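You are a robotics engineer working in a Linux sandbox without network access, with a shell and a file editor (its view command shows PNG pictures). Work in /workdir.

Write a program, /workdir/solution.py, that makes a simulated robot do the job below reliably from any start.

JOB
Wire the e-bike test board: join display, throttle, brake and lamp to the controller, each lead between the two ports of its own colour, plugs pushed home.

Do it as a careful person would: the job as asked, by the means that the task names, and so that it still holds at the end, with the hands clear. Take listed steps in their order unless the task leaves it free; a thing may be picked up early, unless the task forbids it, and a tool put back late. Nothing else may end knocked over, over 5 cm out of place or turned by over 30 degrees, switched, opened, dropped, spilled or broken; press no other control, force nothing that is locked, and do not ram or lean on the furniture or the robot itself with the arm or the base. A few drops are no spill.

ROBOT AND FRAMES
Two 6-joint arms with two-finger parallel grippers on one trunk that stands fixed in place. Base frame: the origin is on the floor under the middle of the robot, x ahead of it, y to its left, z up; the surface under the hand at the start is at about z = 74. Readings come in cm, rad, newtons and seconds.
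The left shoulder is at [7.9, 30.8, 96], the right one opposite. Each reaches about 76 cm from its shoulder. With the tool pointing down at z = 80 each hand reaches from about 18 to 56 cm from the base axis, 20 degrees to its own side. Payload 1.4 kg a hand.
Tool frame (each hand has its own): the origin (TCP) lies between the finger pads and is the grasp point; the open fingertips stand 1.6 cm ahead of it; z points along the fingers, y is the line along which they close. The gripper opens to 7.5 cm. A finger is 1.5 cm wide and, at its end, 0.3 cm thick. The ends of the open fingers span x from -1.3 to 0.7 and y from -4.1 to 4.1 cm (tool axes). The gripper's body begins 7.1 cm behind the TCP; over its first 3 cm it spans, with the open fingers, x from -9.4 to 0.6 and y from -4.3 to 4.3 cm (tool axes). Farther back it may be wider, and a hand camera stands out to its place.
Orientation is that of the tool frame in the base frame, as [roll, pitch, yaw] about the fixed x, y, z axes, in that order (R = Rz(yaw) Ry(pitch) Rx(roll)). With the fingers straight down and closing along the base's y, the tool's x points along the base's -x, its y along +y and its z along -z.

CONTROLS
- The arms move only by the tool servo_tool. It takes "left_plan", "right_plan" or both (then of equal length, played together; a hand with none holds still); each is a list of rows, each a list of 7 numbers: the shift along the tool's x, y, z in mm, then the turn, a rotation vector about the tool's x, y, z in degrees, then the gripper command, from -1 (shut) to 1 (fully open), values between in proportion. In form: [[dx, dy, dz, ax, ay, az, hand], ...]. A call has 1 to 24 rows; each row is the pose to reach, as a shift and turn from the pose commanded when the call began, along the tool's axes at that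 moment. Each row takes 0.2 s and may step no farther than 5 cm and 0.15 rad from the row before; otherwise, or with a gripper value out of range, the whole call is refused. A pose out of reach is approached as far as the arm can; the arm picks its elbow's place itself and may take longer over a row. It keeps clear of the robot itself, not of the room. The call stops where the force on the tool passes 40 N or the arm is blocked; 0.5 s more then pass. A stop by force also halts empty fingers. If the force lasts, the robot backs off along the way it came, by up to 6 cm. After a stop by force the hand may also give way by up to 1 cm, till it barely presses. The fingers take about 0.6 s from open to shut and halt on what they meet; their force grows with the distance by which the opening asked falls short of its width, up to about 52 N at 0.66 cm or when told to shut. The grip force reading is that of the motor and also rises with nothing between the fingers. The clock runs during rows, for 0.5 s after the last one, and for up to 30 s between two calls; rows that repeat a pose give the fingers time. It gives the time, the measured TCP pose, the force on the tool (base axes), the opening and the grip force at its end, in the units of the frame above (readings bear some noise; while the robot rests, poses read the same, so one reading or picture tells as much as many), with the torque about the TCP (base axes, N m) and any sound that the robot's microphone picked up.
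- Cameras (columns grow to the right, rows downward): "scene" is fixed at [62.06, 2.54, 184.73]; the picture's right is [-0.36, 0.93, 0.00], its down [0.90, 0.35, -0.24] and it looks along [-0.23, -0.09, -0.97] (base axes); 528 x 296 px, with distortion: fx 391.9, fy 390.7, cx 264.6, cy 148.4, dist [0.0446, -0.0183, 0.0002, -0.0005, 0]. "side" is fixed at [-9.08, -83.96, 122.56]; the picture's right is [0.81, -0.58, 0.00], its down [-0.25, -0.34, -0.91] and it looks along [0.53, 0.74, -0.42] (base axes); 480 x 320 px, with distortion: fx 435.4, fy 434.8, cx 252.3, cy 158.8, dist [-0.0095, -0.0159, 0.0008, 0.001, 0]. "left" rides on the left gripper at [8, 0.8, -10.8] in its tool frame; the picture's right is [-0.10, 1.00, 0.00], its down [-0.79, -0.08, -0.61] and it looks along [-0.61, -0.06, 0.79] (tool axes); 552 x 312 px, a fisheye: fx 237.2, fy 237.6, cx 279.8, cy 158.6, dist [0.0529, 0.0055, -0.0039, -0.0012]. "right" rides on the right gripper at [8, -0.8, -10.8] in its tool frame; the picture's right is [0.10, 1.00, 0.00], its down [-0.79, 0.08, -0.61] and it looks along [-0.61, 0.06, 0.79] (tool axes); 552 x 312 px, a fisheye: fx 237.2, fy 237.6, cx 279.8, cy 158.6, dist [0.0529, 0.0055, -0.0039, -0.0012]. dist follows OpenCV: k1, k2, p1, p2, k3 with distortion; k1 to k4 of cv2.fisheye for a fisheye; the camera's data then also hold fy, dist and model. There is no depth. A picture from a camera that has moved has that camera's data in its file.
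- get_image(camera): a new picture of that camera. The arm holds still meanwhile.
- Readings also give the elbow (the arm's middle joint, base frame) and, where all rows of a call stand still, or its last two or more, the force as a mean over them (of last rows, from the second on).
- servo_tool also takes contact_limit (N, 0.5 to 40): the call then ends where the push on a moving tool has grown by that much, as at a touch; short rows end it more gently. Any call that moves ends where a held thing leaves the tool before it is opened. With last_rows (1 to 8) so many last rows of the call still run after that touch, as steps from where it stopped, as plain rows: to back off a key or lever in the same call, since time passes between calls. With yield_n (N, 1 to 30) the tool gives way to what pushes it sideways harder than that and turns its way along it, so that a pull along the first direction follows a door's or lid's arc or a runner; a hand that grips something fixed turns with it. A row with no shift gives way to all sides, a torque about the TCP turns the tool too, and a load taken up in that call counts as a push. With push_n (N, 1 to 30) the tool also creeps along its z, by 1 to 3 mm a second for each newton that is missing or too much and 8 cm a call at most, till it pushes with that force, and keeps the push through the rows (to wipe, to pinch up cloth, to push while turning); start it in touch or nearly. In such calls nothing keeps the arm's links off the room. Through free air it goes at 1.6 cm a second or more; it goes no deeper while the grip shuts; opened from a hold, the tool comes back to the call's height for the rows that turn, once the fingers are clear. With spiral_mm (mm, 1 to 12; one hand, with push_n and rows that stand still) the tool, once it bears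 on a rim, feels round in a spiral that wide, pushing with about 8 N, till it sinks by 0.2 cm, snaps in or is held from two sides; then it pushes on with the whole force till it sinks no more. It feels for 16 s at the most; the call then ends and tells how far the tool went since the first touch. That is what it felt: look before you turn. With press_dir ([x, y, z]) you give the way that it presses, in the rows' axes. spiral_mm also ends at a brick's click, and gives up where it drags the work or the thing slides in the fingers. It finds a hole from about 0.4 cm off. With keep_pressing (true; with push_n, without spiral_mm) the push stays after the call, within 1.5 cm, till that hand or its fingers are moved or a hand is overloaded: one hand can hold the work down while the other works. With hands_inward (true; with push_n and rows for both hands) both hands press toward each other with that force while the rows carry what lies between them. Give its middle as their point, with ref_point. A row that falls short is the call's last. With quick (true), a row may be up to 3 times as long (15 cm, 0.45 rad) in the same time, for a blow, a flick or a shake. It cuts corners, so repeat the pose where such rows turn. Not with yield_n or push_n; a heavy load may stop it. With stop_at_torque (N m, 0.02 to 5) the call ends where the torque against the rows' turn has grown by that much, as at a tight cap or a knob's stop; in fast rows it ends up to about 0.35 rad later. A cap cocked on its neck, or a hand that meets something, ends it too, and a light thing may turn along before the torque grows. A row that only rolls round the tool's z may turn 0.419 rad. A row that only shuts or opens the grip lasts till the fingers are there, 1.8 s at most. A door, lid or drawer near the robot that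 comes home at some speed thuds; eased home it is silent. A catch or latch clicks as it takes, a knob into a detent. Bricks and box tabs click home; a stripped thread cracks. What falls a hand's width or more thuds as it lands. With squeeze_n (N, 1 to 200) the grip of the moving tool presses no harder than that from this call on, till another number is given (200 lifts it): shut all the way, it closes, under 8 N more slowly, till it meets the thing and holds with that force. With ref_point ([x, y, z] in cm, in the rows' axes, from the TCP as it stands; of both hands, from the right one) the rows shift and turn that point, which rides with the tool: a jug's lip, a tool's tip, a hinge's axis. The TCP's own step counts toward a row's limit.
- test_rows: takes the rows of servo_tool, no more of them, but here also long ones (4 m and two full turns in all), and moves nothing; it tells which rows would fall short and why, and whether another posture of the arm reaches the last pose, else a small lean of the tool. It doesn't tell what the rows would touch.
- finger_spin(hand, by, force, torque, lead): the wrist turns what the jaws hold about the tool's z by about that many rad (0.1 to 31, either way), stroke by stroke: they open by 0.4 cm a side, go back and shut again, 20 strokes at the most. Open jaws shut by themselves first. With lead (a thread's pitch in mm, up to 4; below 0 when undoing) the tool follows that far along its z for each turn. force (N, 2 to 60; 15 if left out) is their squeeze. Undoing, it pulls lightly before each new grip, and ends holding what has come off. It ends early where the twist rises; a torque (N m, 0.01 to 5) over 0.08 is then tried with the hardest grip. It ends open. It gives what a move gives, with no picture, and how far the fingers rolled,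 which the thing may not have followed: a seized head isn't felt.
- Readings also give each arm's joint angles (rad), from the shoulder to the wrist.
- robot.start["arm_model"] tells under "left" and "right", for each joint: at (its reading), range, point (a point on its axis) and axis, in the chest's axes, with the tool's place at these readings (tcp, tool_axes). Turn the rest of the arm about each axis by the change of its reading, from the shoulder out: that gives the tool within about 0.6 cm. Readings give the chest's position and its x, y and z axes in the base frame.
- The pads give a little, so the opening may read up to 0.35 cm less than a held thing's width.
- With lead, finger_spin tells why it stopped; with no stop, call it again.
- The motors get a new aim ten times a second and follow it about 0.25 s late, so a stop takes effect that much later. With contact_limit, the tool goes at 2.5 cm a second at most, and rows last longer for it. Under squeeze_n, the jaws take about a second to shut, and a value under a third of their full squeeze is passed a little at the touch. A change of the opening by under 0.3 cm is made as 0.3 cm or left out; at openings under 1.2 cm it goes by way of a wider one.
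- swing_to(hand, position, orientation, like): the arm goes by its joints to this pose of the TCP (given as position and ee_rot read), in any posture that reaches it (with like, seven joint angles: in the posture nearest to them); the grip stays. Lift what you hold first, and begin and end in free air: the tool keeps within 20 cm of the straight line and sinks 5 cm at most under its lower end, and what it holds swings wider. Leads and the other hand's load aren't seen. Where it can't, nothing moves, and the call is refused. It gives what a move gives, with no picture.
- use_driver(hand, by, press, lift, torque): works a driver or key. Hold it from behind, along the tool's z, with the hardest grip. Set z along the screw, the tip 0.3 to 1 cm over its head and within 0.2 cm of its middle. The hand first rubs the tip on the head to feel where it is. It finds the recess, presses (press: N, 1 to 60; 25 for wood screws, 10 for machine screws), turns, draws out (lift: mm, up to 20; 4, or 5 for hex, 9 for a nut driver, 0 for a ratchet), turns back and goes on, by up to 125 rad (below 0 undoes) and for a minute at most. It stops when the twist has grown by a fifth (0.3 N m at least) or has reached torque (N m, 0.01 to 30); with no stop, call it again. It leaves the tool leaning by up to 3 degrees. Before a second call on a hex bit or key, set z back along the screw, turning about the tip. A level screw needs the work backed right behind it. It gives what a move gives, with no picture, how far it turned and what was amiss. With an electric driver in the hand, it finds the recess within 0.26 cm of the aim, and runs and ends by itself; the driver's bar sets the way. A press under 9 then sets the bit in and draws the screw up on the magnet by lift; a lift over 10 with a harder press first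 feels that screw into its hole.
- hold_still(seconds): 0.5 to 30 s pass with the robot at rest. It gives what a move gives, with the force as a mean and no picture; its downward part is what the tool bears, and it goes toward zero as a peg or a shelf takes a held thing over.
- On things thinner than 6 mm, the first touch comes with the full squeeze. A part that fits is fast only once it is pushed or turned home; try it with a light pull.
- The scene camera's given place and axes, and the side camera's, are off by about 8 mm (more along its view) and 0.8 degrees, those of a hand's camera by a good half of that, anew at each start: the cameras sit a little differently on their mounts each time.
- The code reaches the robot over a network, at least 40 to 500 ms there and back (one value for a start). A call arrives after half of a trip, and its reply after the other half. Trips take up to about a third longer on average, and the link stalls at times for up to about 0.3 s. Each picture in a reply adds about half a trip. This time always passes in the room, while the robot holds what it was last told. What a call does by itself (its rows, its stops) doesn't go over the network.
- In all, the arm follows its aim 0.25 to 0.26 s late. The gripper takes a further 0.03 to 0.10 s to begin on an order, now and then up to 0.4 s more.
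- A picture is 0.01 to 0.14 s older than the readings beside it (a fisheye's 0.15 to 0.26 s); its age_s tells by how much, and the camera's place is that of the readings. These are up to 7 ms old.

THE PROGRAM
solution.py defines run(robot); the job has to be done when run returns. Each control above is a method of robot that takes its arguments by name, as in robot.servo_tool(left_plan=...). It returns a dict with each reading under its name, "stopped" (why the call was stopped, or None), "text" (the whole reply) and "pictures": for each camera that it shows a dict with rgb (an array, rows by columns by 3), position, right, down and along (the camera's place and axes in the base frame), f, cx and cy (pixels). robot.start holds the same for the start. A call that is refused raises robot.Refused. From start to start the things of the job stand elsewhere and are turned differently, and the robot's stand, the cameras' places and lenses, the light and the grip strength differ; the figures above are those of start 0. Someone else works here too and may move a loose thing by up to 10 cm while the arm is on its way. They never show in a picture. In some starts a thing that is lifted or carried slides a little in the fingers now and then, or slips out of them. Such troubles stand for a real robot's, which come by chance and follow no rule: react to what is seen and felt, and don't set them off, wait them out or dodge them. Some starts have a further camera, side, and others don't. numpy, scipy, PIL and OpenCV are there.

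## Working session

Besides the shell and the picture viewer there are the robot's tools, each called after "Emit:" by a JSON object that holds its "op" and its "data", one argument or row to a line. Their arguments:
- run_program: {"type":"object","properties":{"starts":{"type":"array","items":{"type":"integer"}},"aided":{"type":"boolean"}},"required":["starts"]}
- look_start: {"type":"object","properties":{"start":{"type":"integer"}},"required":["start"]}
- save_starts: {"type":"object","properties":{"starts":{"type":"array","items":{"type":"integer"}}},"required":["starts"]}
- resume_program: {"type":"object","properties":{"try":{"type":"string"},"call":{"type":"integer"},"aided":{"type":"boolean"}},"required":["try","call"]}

Start 0 reads:
time_s: 0.0
left_position: [28.94, 41.48, 97.06]
left_ee_rot: [3.137, -0.026, -3.131]
left_force: [-0.2, -0.3, -0.3]
left_torque: [0.04, 0.0, 0.02]
left_finger_gap: 7.49
left_finger_force: 0.0
left_joint angles: [-0.391, 0.113, 0.0, 1.747, 1.302, 1.585, -0.38]
left_elbow: [10.6, 31.9, 122.21]
right_position: [31.43, -23.77, 97.24]
right_ee_rot: [3.129, 0.0, -3.135]
right_force: [-0.5, 0.2, 0.2]
right_torque: [0.0, 0.01, 0.0]
right_finger_gap: 7.49
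right_finger_force: 0.1
right_joint angles: [0.201, 0.122, 0.0, 1.726, 1.292, 1.559, 0.194]
right_elbow: [11.1, -29.0, 122.2]
chest position: [0.0, -0.01, 95.99]
chest axes: [[1.0, 0.0, 0.0], [0.0, 1.0, 0.0], [0.0, 0.0, 1.0]]
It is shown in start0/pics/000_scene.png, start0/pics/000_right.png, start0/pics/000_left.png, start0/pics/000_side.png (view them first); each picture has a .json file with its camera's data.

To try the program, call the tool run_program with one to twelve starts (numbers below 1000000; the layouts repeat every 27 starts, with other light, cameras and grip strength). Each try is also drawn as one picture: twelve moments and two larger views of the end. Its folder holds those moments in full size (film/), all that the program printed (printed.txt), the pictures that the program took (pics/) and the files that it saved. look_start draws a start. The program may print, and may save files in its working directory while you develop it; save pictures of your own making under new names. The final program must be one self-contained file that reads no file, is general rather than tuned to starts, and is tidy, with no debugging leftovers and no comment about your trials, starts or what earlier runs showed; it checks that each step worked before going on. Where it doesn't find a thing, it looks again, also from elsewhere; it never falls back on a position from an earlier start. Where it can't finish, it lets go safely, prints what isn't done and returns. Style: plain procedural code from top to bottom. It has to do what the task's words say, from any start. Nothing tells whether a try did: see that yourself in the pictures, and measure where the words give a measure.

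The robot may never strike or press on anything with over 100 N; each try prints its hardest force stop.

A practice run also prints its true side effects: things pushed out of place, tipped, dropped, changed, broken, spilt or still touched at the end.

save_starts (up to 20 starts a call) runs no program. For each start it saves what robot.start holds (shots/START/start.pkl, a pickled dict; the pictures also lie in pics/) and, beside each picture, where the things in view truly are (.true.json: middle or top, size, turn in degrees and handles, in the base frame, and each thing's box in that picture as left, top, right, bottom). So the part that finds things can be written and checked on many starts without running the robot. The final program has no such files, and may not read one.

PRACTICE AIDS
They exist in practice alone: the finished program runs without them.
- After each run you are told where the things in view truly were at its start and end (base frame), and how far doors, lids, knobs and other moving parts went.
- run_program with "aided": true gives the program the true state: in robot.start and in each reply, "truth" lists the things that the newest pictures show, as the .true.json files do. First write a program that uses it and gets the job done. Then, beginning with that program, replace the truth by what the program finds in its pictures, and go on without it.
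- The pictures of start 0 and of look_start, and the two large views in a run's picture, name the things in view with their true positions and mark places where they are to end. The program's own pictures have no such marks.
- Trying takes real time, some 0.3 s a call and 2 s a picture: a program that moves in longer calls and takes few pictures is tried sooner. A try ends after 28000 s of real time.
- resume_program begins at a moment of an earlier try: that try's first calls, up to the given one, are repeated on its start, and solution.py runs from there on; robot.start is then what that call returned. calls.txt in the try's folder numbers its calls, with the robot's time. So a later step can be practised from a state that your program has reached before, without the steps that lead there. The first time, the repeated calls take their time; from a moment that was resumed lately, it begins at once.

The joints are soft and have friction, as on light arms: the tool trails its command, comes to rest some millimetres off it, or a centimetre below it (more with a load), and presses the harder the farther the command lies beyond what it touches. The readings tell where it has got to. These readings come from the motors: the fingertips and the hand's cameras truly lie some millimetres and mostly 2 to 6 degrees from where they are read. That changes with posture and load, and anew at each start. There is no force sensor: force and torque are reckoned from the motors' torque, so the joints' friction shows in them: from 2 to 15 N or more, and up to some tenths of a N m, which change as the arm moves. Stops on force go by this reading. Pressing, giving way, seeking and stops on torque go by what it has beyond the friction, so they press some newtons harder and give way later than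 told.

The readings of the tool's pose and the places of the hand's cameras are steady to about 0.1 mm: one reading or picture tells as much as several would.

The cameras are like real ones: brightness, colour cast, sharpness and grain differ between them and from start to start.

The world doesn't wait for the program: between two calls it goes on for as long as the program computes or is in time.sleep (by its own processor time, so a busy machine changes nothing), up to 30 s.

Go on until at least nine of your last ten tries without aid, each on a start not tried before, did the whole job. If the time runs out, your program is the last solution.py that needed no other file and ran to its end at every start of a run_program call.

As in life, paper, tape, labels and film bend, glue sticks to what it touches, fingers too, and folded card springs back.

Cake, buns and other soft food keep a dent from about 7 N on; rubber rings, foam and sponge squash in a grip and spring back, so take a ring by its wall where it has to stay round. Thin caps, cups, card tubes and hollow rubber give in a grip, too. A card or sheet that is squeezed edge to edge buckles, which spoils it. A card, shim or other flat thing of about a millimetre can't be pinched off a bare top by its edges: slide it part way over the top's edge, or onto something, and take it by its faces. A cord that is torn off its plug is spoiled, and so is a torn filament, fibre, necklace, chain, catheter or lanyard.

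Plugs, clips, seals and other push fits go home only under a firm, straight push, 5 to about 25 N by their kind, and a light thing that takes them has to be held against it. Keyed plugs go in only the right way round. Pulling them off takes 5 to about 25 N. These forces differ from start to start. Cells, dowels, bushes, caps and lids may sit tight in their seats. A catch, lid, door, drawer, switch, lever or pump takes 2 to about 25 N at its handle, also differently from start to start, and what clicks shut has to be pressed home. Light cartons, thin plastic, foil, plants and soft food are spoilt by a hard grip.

```bash
cd /workdir; ls -laR . | head -50; cat start0/pics/*.json; nproc; free -g; python3 -c "import cv2, scipy, numpy; print(cv2.__version__, scipy.__version__, numpy.__version__)"; pip list 2>/dev/null
```

```text
.:
total 16
drwxr-xr-x  4 agent agent 4096 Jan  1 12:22 .
drwxr-xr-x 22 root  root  4096 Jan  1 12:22 ..
drwxr-xr-x  2 agent agent 4096 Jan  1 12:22 pics
drwxr-xr-x  3 agent agent 4096 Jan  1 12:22 start0

./pics:
total 8
drwxr-xr-x 2 agent agent 4096 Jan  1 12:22 .
drwxr-xr-x 4 agent agent 4096 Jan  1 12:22 ..

./start0:
total 12
drwxr-xr-x 3 agent agent 4096 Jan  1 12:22 .
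drwxr-xr-x 4 agent agent 4096 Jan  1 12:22 ..
drwxr-xr-x 2 agent agent 4096 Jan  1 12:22 pics

./start0/pics:
total 1044
drwxr-xr-x 2 agent agent   4096 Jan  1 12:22 .
drwxr-xr-x 3 agent agent   4096 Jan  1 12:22 ..
-rw-r--r-- 1 agent agent    274 Jan  1  1970 000_left.json
-rw-r--r-- 1 agent agent 272749 Jan  1  1970 000_left.png
-rw-r--r-- 1 agent agent    271 Jan  1  1970 000_right.json
-rw-r--r-- 1 agent agent 247184 Jan  1  1970 000_right.png
-rw-r--r-- 1 agent agent    273 Jan  1  1970 000_scene.json
-rw-r--r-- 1 agent agent 271417 Jan  1  1970 000_scene.png
-rw-r--r-- 1 agent agent    275 Jan  1  1970 000_side.json
-rw-r--r-- 1 agent agent 245393 Jan  1  1970 000_side.png
{"position": [21.19, 42.02, 108.04], "right": [0.0866, 0.9962, 0.0026], "down": [0.8024, -0.0713, 0.5925], "along": [0.5905, -0.0492, -0.8055], "f": 237.2, "cx": 279.8, "cy": 158.6, "fy": 237.6, "dist": [0.0529, 0.0055, -0.0039, -0.0012], "model": "fisheye", "age_s": 0.182}{"position": [23.51, -24.72, 108.03], "right": [-0.1051, 0.9944, 0.0107], "down": [0.7855, 0.0764, 0.6142], "along": [0.61, 0.0729, -0.7891], "f": 237.2, "cx": 279.8, "cy": 158.6, "fy": 237.6, "dist": [0.0529, 0.0055, -0.0039, -0.0012], "model": "fisheye", "age_s": 0.21}{"position": [62.06, 2.54, 184.73], "right": [-0.3628, 0.9319, 0.0], "down": [0.9038, 0.3519, -0.2434], "along": [-0.2269, -0.0883, -0.9699], "f": 391.9, "cx": 264.6, "cy": 148.4, "fy": 390.7, "dist": [0.0446, -0.0183, 0.0002, -0.0005, 0], "model": "radial", "age_s": 0.12}{"position": [-9.08, -83.96, 122.56], "right": [0.8117, -0.5841, 0.0], "down": [-0.2452, -0.3408, -0.9076], "along": [0.5301, 0.7367, -0.4198], "f": 435.4, "cx": 252.3, "cy": 158.8, "fy": 434.8, "dist": [-0.0095, -0.0159, 0.0008, 0.001, 0], "model": "radial", "age_s": 0.094}2
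               total        used        free      shared  buff/cache   available
Mem:               3           0           3           0           0           3
Swap:              0           0           0
4.12.0 1.16.1 2.3.5
```

View /workdir/start0/pics/000_scene.png

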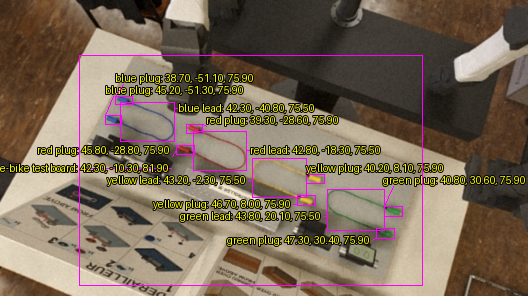

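View /workdir/start0/pics/000_right.png

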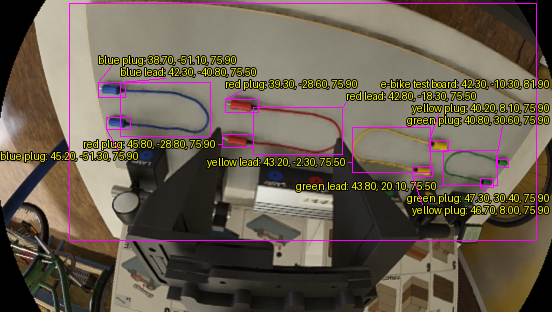

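View /workdir/start0/pics/000_left.png

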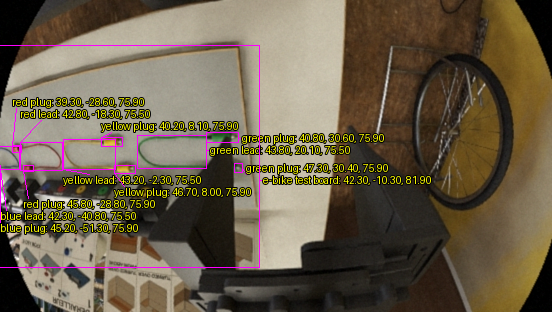

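View /workdir/start0/pics/000_side.png

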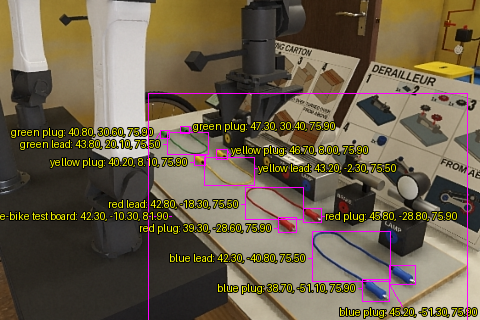

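Emit:
{"op": "save_starts", "data": {
  "starts": [0,1,2,3,4,5,6,7,8,9,10,11,12,13,14,15,16,17,18,19]
}}

```text
shots/0: start.pkl, pics/000_scene.true.json, pics/000_right.true.json, pics/000_left.true.json, pics/000_side.true.json
shots/1: start.pkl, pics/000_scene.true.json, pics/000_right.true.json, pics/000_left.true.json, pics/000_side.true.json
shots/2: start.pkl, pics/000_scene.true.json, pics/000_right.true.json, pics/000_left.true.json, pics/000_side.true.json
shots/3: start.pkl, pics/000_scene.true.json, pics/000_right.true.json, pics/000_left.true.json, pics/000_side.true.json
shots/4: start.pkl, pics/000_scene.true.json, pics/000_right.true.json, pics/000_left.true.json, pics/000_side.true.json
shots/5: start.pkl, pics/000_scene.true.json, pics/000_right.true.json, pics/000_left.true.json, pics/000_side.true.json
shots/6: start.pkl, pics/000_scene.true.json, pics/000_right.true.json, pics/000_left.true.json, pics/000_side.true.json
shots/7: start.pkl, pics/000_scene.true.json, pics/000_right.true.json, pics/000_left.true.json, pics/000_side.true.json
shots/8: start.pkl, pics/000_scene.true.json, pics/000_right.true.json, pics/000_left.true.json, pics/000_side.true.json
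shots/9: start.pkl, pics/000_scene.true.json, pics/000_right.true.json, pics/000_left.true.json, pics/000_side.true.json
shots/10: start.pkl, pics/000_scene.true.json, pics/000_right.true.json, pics/000_left.true.json, pics/000_side.true.json
shots/11: start.pkl, pics/000_scene.true.json, pics/000_right.true.json, pics/000_left.true.json, pics/000_side.true.json
shots/12: start.pkl, pics/000_scene.true.json, pics/000_right.true.json, pics/000_left.true.json, pics/000_side.true.json
shots/13: start.pkl, pics/000_scene.true.json, pics/000_right.true.json, pics/000_left.true.json, pics/000_side.true.json
shots/14: start.pkl, pics/000_scene.true.json, pics/000_right.true.json, pics/000_left.true.json, pics/000_side.true.json
shots/15: start.pkl, pics/000_scene.true.json, pics/000_right.true.json, pics/000_left.true.json, pics/000_side.true.json
shots/16: start.pkl, pics/000_scene.true.json, pics/000_right.true.json, pics/000_left.true.json, pics/000_side.true.json
shots/17: start.pkl, pics/000_scene.true.json, pics/000_right.true.json, pics/000_left.true.json, pics/000_side.true.json
shots/18: start.pkl, pics/000_scene.true.json, pics/000_right.true.json, pics/000_left.true.json, pics/000_side.true.json
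shots/19: start.pkl, pics/000_scene.true.json, pics/000_right.true.json, pics/000_left.true.json, pics/000_side.true.json
```

Emit:
{"op": "save_starts", "data": {
  "starts": [20,21,22,23,24,25,26]
}}

```text
shots/20: start.pkl, pics/000_scene.true.json, pics/000_right.true.json, pics/000_left.true.json, pics/000_side.true.json
shots/21: start.pkl, pics/000_scene.true.json, pics/000_right.true.json, pics/000_left.true.json, pics/000_side.true.json
shots/22: start.pkl, pics/000_scene.true.json, pics/000_right.true.json, pics/000_left.true.json, pics/000_side.true.json
shots/23: start.pkl, pics/000_scene.true.json, pics/000_right.true.json, pics/000_left.true.json, pics/000_side.true.json
shots/24: start.pkl, pics/000_scene.true.json, pics/000_right.true.json, pics/000_left.true.json, pics/000_side.true.json
shots/25: start.pkl, pics/000_scene.true.json, pics/000_right.true.json, pics/000_left.true.json, pics/000_side.true.json
shots/26: start.pkl, pics/000_scene.true.json, pics/000_right.true.json, pics/000_left.true.json, pics/000_side.true.json
```

```bash
cd /workdir; ls shots/0 shots/0/pics; cat shots/0/pics/000_scene.true.json; echo; python3 -c "
import pickle
d=pickle.load(open('shots/0/start.pkl','rb'))
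for k,v in d.items():
    if k=='pictures':
        for c,p in v.items(): print(c,{a:(b.shape if a=='rgb' else b) for a,b in p.items()})
    else: print(k,':',v)
"
```

```text
shots/0:
pics
start.pkl

shots/0/pics:
000_left.json
000_left.png
000_left.true.json
000_right.json
000_right.png
000_right.true.json
000_scene.json
000_scene.png
000_scene.true.json
000_side.json
000_side.png
000_side.true.json
{"time_s": 0.0, "things": [{"name": "green lead", "centre": [43.8, 20.1, 75.5], "corners": [[47.3, 28.1, 75.9], [40.7, 28.2, 75.9], [41.9, 13.7, 75.4], [46.1, 14.3, 75.4]], "top_z": 75.9, "box": [327, 189, 384, 230]}, {"name": "green plug", "centre": [47.3, 30.4, 75.9], "size": [1.5, 1.5, 5.2], "yaw": -1.0, "tilt": 90, "foot_top_z": [75.2, 76.7], "box": [376, 228, 394, 238]}, {"name": "green plug", "centre": [40.8, 30.6, 75.9], "size": [1.5, 1.5, 5.2], "yaw": -1.0, "tilt": 90, "foot_top_z": [75.2, 76.7], "box": [384, 206, 402, 216]}, {"name": "yellow lead", "centre": [43.2, -2.3, 75.5], "corners": [[46.7, 5.6, 75.9], [40.2, 5.7, 75.9], [40.5, -7.6, 75.4], [45.9, -7.9, 75.4]], "top_z": 75.9, "box": [252, 158, 306, 197]}, {"name": "yellow plug", "centre": [46.7, 8.0, 75.9], "size": [1.5, 1.5, 5.2], "yaw": -1.0, "tilt": 90, "foot_top_z": [75.2, 76.7], "box": [297, 195, 315, 205]}, {"name": "yellow plug", "centre": [40.2, 8.1, 75.9], "size": [1.5, 1.5, 5.2], "yaw": -1.0, "tilt": 90, "foot_top_z": [75.2, 76.7], "box": [306, 174, 324, 183]}, {"name": "red lead", "centre": [42.8, -18.3, 75.5], "corners": [[40.8, -12.8, 75.4], [39.4, -26.2, 75.9], [45.9, -26.4, 75.9], [45.2, -12.8, 75.4]], "top_z": 75.9, "box": [193, 131, 246, 170]}, {"name": "red plug", "centre": [45.8, -28.8, 75.9], "size": [1.5, 1.5, 5.2], "yaw": 179.0, "tilt": 90, "foot_top_z": [75.2, 76.7], "box": [176, 145,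 194, 154]}, {"name": "red plug", "centre": [39.3, -28.6, 75.9], "size": [1.5, 1.5, 5.2], "yaw": 179.0, "tilt": 90, "foot_top_z": [75.2, 76.7], "box": [186, 124, 202, 133]}, {"name": "blue lead", "centre": [42.3, -40.8, 75.5], "corners": [[45.0, -34.9, 75.4], [40.2, -35.3, 75.4], [38.8, -48.7, 75.9], [45.3, -48.9, 75.9]], "top_z": 75.9, "box": [120, 102, 174, 141]}, {"name": "blue plug", "centre": [45.2, -51.3, 75.9], "size": [1.5, 1.5, 5.2], "yaw": 179.0, "tilt": 90, "foot_top_z": [75.2, 76.7], "box": [105, 115, 121, 124]}, {"name": "blue plug", "centre": [38.7, -51.1, 75.9], "size": [1.5, 1.5, 5.2], "yaw": 179.0, "tilt": 90, "foot_top_z": [75.2, 76.7], "box": [115, 96, 132, 104]}, {"name": "e-bike test board", "centre": [42.3, -10.3, 81.9], "size": [90.0, 33.0, 15.8], "yaw": -91.0, "tilt": 0, "foot_top_z": [74.0, 89.8], "box": [79, 55, 422, 285]}]}
stopped : None
text : time_s: 0.0
left_position: [28.94, 41.48, 97.06]
left_ee_rot: [3.137, -0.026, -3.131]
left_force: [-0.2, -0.3, -0.3]
left_torque: [0.04, 0.0, 0.02]
left_finger_gap: 7.49
left_finger_force: 0.0
left_joint angles: [-0.391, 0.113, 0.0, 1.747, 1.302, 1.585, -0.38]
left_elbow: [10.6, 31.9, 122.21]
right_position: [31.43, -23.77, 97.24]
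right_ee_rot: [3.129, 0.0, -3.135]
right_force: [-0.5, 0.2, 0.2]
right_torque: [0.0, 0.01, 0.0]
right_finger_gap: 7.49
right_finger_force: 0.1
right_joint angles: [0.201, 0.122, 0.0, 1.726, 1.292, 1.559, 0.194]
right_elbow: [11.1, -29.0, 122.2]
chest position: [0.0, -0.01, 95.99]
chest axes: [[1.0, 0.0, 0.0], [0.0, 1.0, 0.0], [0.0, 0.0, 1.0]]
time_s : 0.0
left_position : [28.94, 41.48, 97.06]
left_ee_rot : [3.137, -0.026, -3.131]
left_force : [-0.2, -0.3, -0.3]
left_torque : [0.04, 0.0, 0.02]
left_finger_gap : 7.49
left_finger_force : 0.0
left_joint angles : [-0.391, 0.113, 0.0, 1.747, 1.302, 1.585, -0.38]
left_elbow : [10.6, 31.9, 122.21]
right_position : [31.43, -23.77, 97.24]
right_ee_rot : [3.129, 0.0, -3.135]
right_force : [-0.5, 0.2, 0.2]
right_torque : [0.0, 0.01, 0.0]
right_finger_gap : 7.49
right_finger_force : 0.1
right_joint angles : [0.201, 0.122, 0.0, 1.726, 1.292, 1.559, 0.194]
right_elbow : [11.1, -29.0, 122.2]
chest position : [0.0, -0.01, 95.99]
chest axes : [[1.0, 0.0, 0.0], [0.0, 1.0, 0.0], [0.0, 0.0, 1.0]]
scene {'position': array([ 62.06,   2.54, 184.73]), 'right': array([-0.3628,  0.9319,  0.    ]), 'down': array([ 0.9038,  0.3519, -0.2434]), 'along': array([-0.2269, -0.0883, -0.9699]), 'f': 391.9, 'cx': 264.6, 'cy': 148.4, 'fy': 390.7, 'dist': array([ 0.0446, -0.0183,  0.0002, -0.0005,  0.    ]), 'model': 'radial', 'age_s': 0.12, 'rgb': (296, 528, 3)}
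right {'position': array([ 23.51, -24.72, 108.03]), 'right': array([-0.1051,  0.9944,  0.0107]), 'down': array([0.7855, 0.0764, 0.6142]), 'along': array([ 0.61  ,  0.0729, -0.7891]), 'f': 237.2, 'cx': 279.8, 'cy': 158.6, 'fy': 237.6, 'dist': array([ 0.0529,  0.0055, -0.0039, -0.0012]), 'model': 'fisheye', 'age_s': 0.21, 'rgb': (312, 552, 3)}
left {'position': array([ 21.19,  42.02, 108.04]), 'right': array([0.0866, 0.9962, 0.0026]), 'down': array([ 0.8024, -0.0713,  0.5925]), 'along': array([ 0.5905, -0.0492, -0.8055]), 'f': 237.2, 'cx': 279.8, 'cy': 158.6, 'fy': 237.6, 'dist': array([ 0.0529,  0.0055, -0.0039, -0.0012]), 'model': 'fisheye', 'age_s': 0.182, 'rgb': (312, 552, 3)}
side {'position': array([ -9.08, -83.96, 122.56]), 'right': array([ 0.8117, -0.5841,  0.    ]), 'down': array([-0.2452, -0.3408, -0.9076]), 'along': array([ 0.5301,  0.7367, -0.4198]), 'f': 435.4, 'cx': 252.3, 'cy': 158.8, 'fy': 434.8, 'dist': array([-0.0095, -0.0159,  0.0008,  0.001 ,  0.    ]), 'model': 'radial', 'age_s': 0.094, 'rgb': (320, 480, 3)}
arm_model : {'left': {'at': [-0.39095, 0.11345, 0.00017, 1.74707, 1.30289, 1.58563, -0.37978], 'range': [[-2.58309, 3.01942], [-1.53589, 2.05949], [0.0, 0.0], [0.03491, 3.05433], [-1.53589, 1.53589], [0.03491, 3.10669], [-2.05949, 2.05949]], 'point': [[6.0, 30.0, -4.09], [7.85, 30.76, 0.0], [7.85, 30.76, 0.0], [10.61, 31.9, 26.23], [33.91, 41.5, 24.98], [37.41, 42.95, 17.5], [33.66, 41.46, 14.05]], 'axis': [[0.0, 0.0, -1.0], [-0.3811, 0.9245, 0.0], [0.0, 0.0, 0.0], [-0.3811, 0.9245, 0.0], [-0.3811, 0.9245, 0.0], [0.9243, 0.381, -0.0218], [0.0258, -0.0054, 0.9997]], 'slides': [False, False, False, False, False, False, False], 'tcp': [28.93, 41.48, 1.07], 'tool_axes': [[-0.9996, -0.011, 0.0257], [-0.0109, 0.9999, 0.0056], [-0.0258, 0.0054, -0.9997]]},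 'right': {'at': [0.20089, 0.1227, 0.0, 1.72561, 1.29102, 1.5591, 0.19356], 'range': [[-2.58309, 3.01942], [-1.53589, 2.05949], [0.0, 0.0], [0.03491, 3.05433], [-1.53589, 1.53589], [0.03491, 3.10669], [-2.05949, 2.05949]], 'point': [[6.0, -30.0, -4.09], [7.96, -29.6, 0.0], [7.96, -29.6, 0.0], [11.13, -28.95, 26.2], [35.83, -23.92, 25.26], [39.71, -23.13, 17.87], [35.84, -23.88, 14.33]], 'axis': [[0.0, 0.0, 1.0], [-0.1996, 0.9799, 0.0], [0.0, 0.0, 0.0], [-0.1996, 0.9799, 0.0], [-0.1996, 0.9799, 0.0], [-0.9799, -0.1996, -0.0023], [-0.0001, 0.0118, -0.9999]], 'slides': [False, False, False, False, False, False, False], 'tcp': [31.44, -23.76, 1.23], 'tool_axes': [[-1.0, -0.0074, 0.0], [-0.0074, 0.9999, 0.0118], [-0.0001, 0.0118, -0.9999]]}}
```

```bash
cd /workdir; mkdir -p v; python3 -c "
import cv2
for c in ['scene','side','right','left']:
    im=cv2.imread(f'shots/0/pics/000_{c}.png'); cv2.imwrite(f'v/{c}0.png',cv2.resize(im,None,fx=3,fy=3,interpolation=cv2.INTER_CUBIC))
"
```

```text
(no output)
```

View /workdir/v/scene0.png

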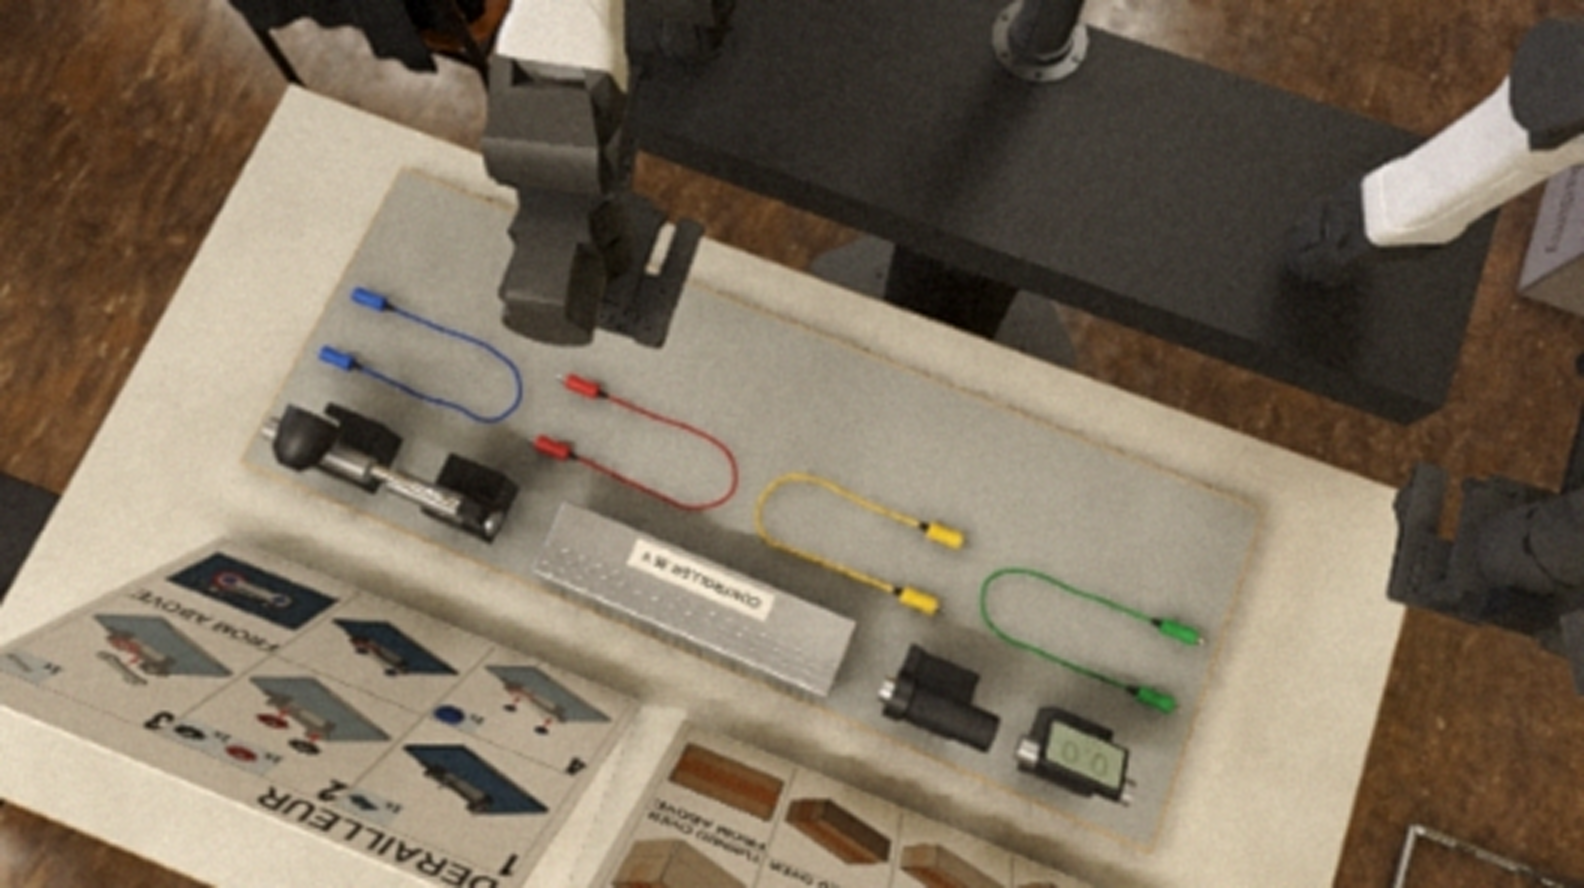

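View /workdir/v/side0.png

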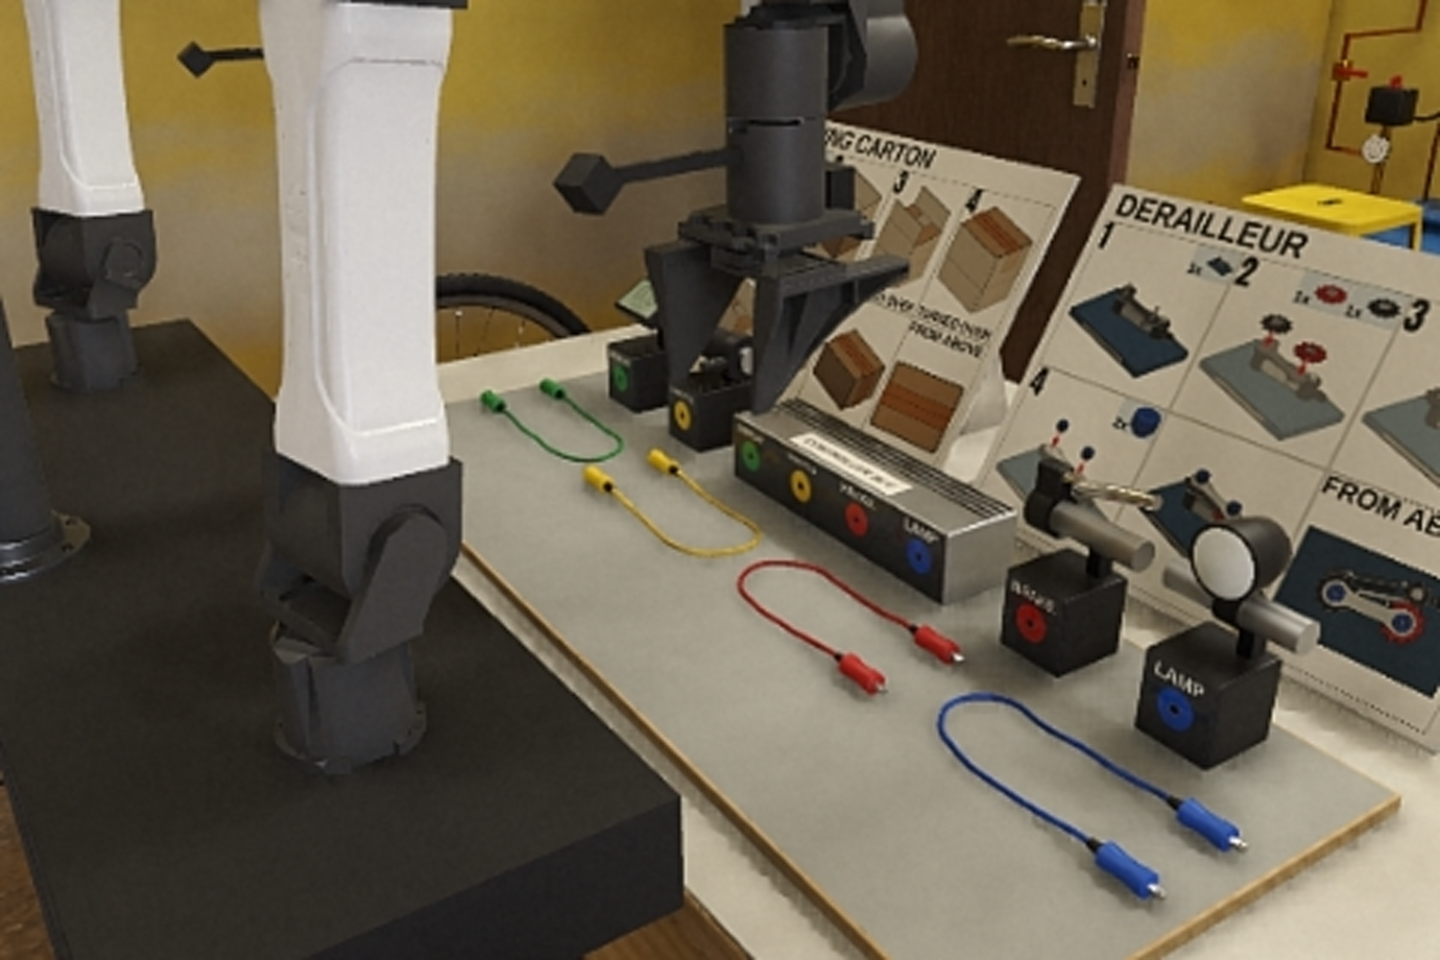

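View /workdir/v/right0.png

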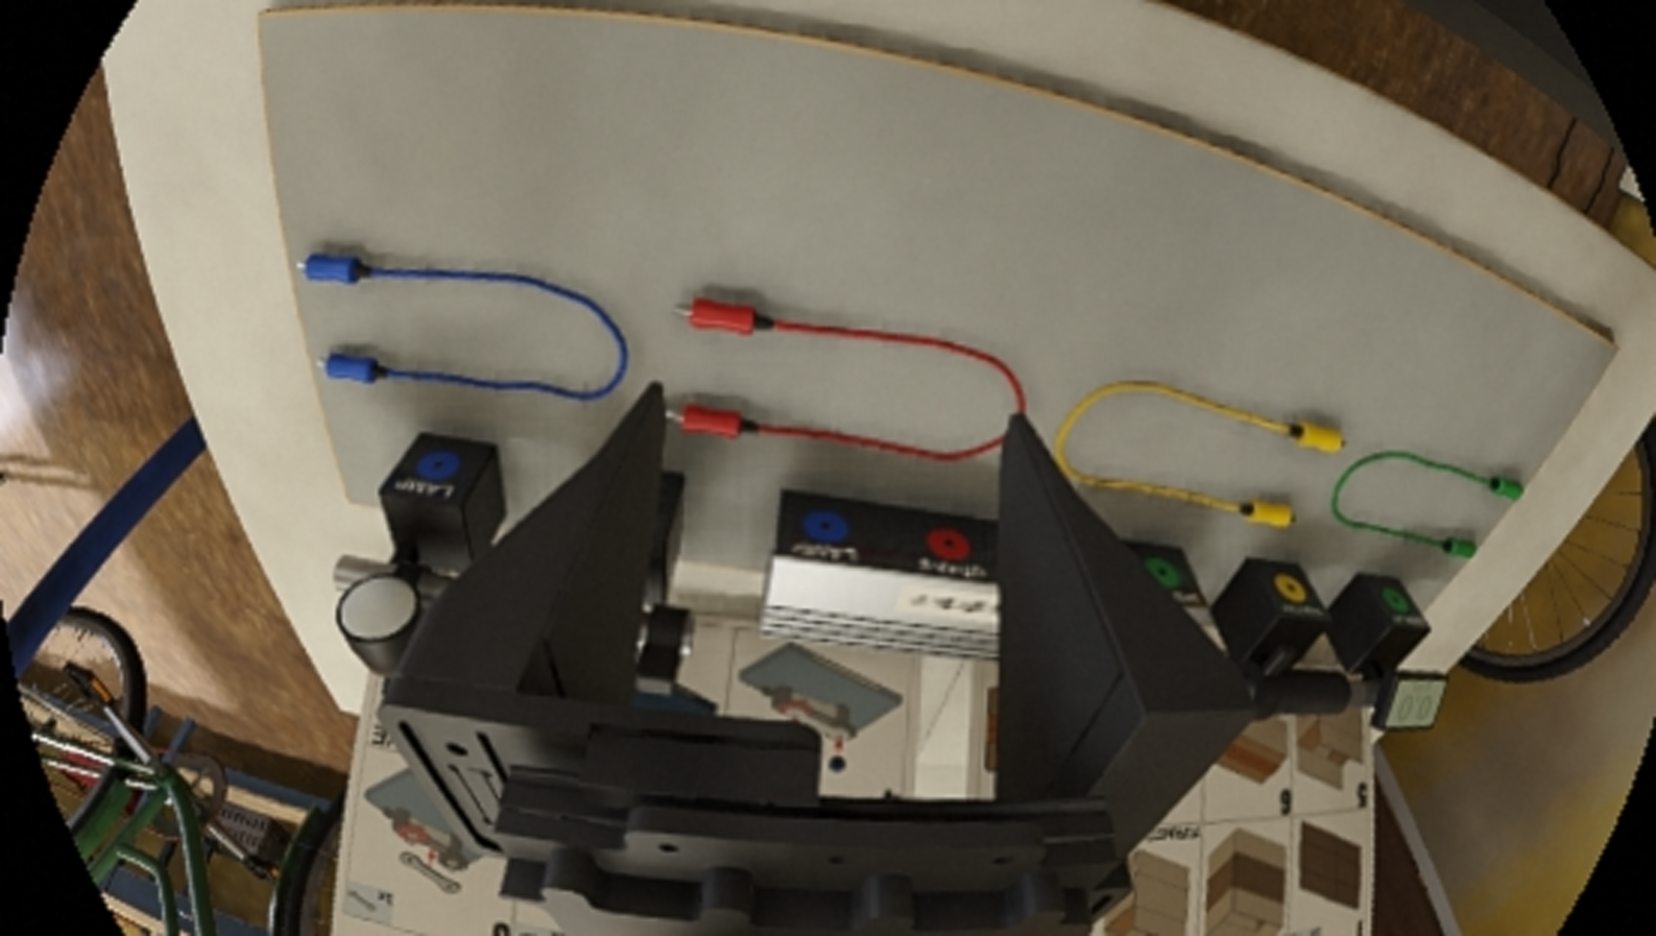

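```bash
cd /workdir; python3 -c "
import json,pickle
for s in range(27):
    t=json.load(open(f'shots/{s}/pics/000_scene.true.json'))['things']
    d=pickle.load(open(f'shots/{s}/start.pkl','rb'))
    b=[x for x in t if 'board' in x['name']][0]
    print(s,b['centre'],b['size'],b['yaw'],b['foot_top_z'],'side' in d, d['left_position'],d['right_position'],d['chest position'], d['scene']['position'])
    print('    ',[(x['name'][0],x['centre'][:2],x['yaw']) for x in t if 'plug' in x['name']])
"
```

```text
Traceback (most recent call last):
  File "<string>", line 7, in <module>
    print(s,b['centre'],b['size'],b['yaw'],b['foot_top_z'],'side' in d, d['left_position'],d['right_position'],d['chest position'], d['scene']['position'])
                                                                                                                                    ~^^^^^^^^^
KeyError: 'scene'
```

```bash
cd /workdir; python3 -c "
import json,pickle
for s in range(27):
    t=json.load(open(f'shots/{s}/pics/000_scene.true.json'))['things']
    d=pickle.load(open(f'shots/{s}/start.pkl','rb'))
    b=[x for x in t if 'board' in x['name']][0]
    print(s,b['centre'],b['size'],b['yaw'],b['foot_top_z'],list(d['pictures']), d['left_position'],d['right_position'],d['chest position'], d['pictures']['scene']['position'])
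    print('    ',[(x['name'][0],x['centre'][:2],x['yaw']) for x in t if 'plug' in x['name']], [x['name'] for x in t if 'plug' not in x['name'] and 'lead' not in x['name'] and 'board' not in x['name']])
"
```

```text
0 [42.3, -10.3, 81.9] [90.0, 33.0, 15.8] -91.0 [74.0, 89.8] ['scene', 'right', 'left', 'side'] [28.94, 41.48, 97.06] [31.43, -23.77, 97.24] [0.0, -0.01, 95.99] [ 62.06   2.54 184.73]
     [('g', [47.3, 30.4], -1.0), ('g', [40.8, 30.6], -1.0), ('y', [46.7, 8.0], -1.0), ('y', [40.2, 8.1], -1.0), ('r', [45.8, -28.8], 179.0), ('r', [39.3, -28.6], 179.0), ('b', [45.2, -51.3], 179.0), ('b', [38.7, -51.1], 179.0)] []Traceback (most recent call last):
  File "<string>", line 6, in <module>
    b=[x for x in t if 'board' in x['name']][0]
      ~~~~~~~~~~~~~~~~~~~~~~~~~~~~~~~~~~~~~~^^^
IndexError: list index out of range
```

```bash
cd /workdir; python3 -c "
import cv2,numpy as np
for c in ['scene','right']:
  for k in range(3):
    ims=[cv2.resize(cv2.imread(f'shots/{s}/pics/000_{c}.png'),(552,312)) for s in range(9*k,9*k+9)]
    for i,im in enumerate(ims): cv2.putText(im,str(9*k+i),(5,25),0,0.9,(0,255,255),2)
    cv2.imwrite(f'v/m_{c}{k}.png',np.vstack([np.hstack(ims[3*r:3*r+3]) for r in range(3)]))
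"
```

```text
(no output)
```

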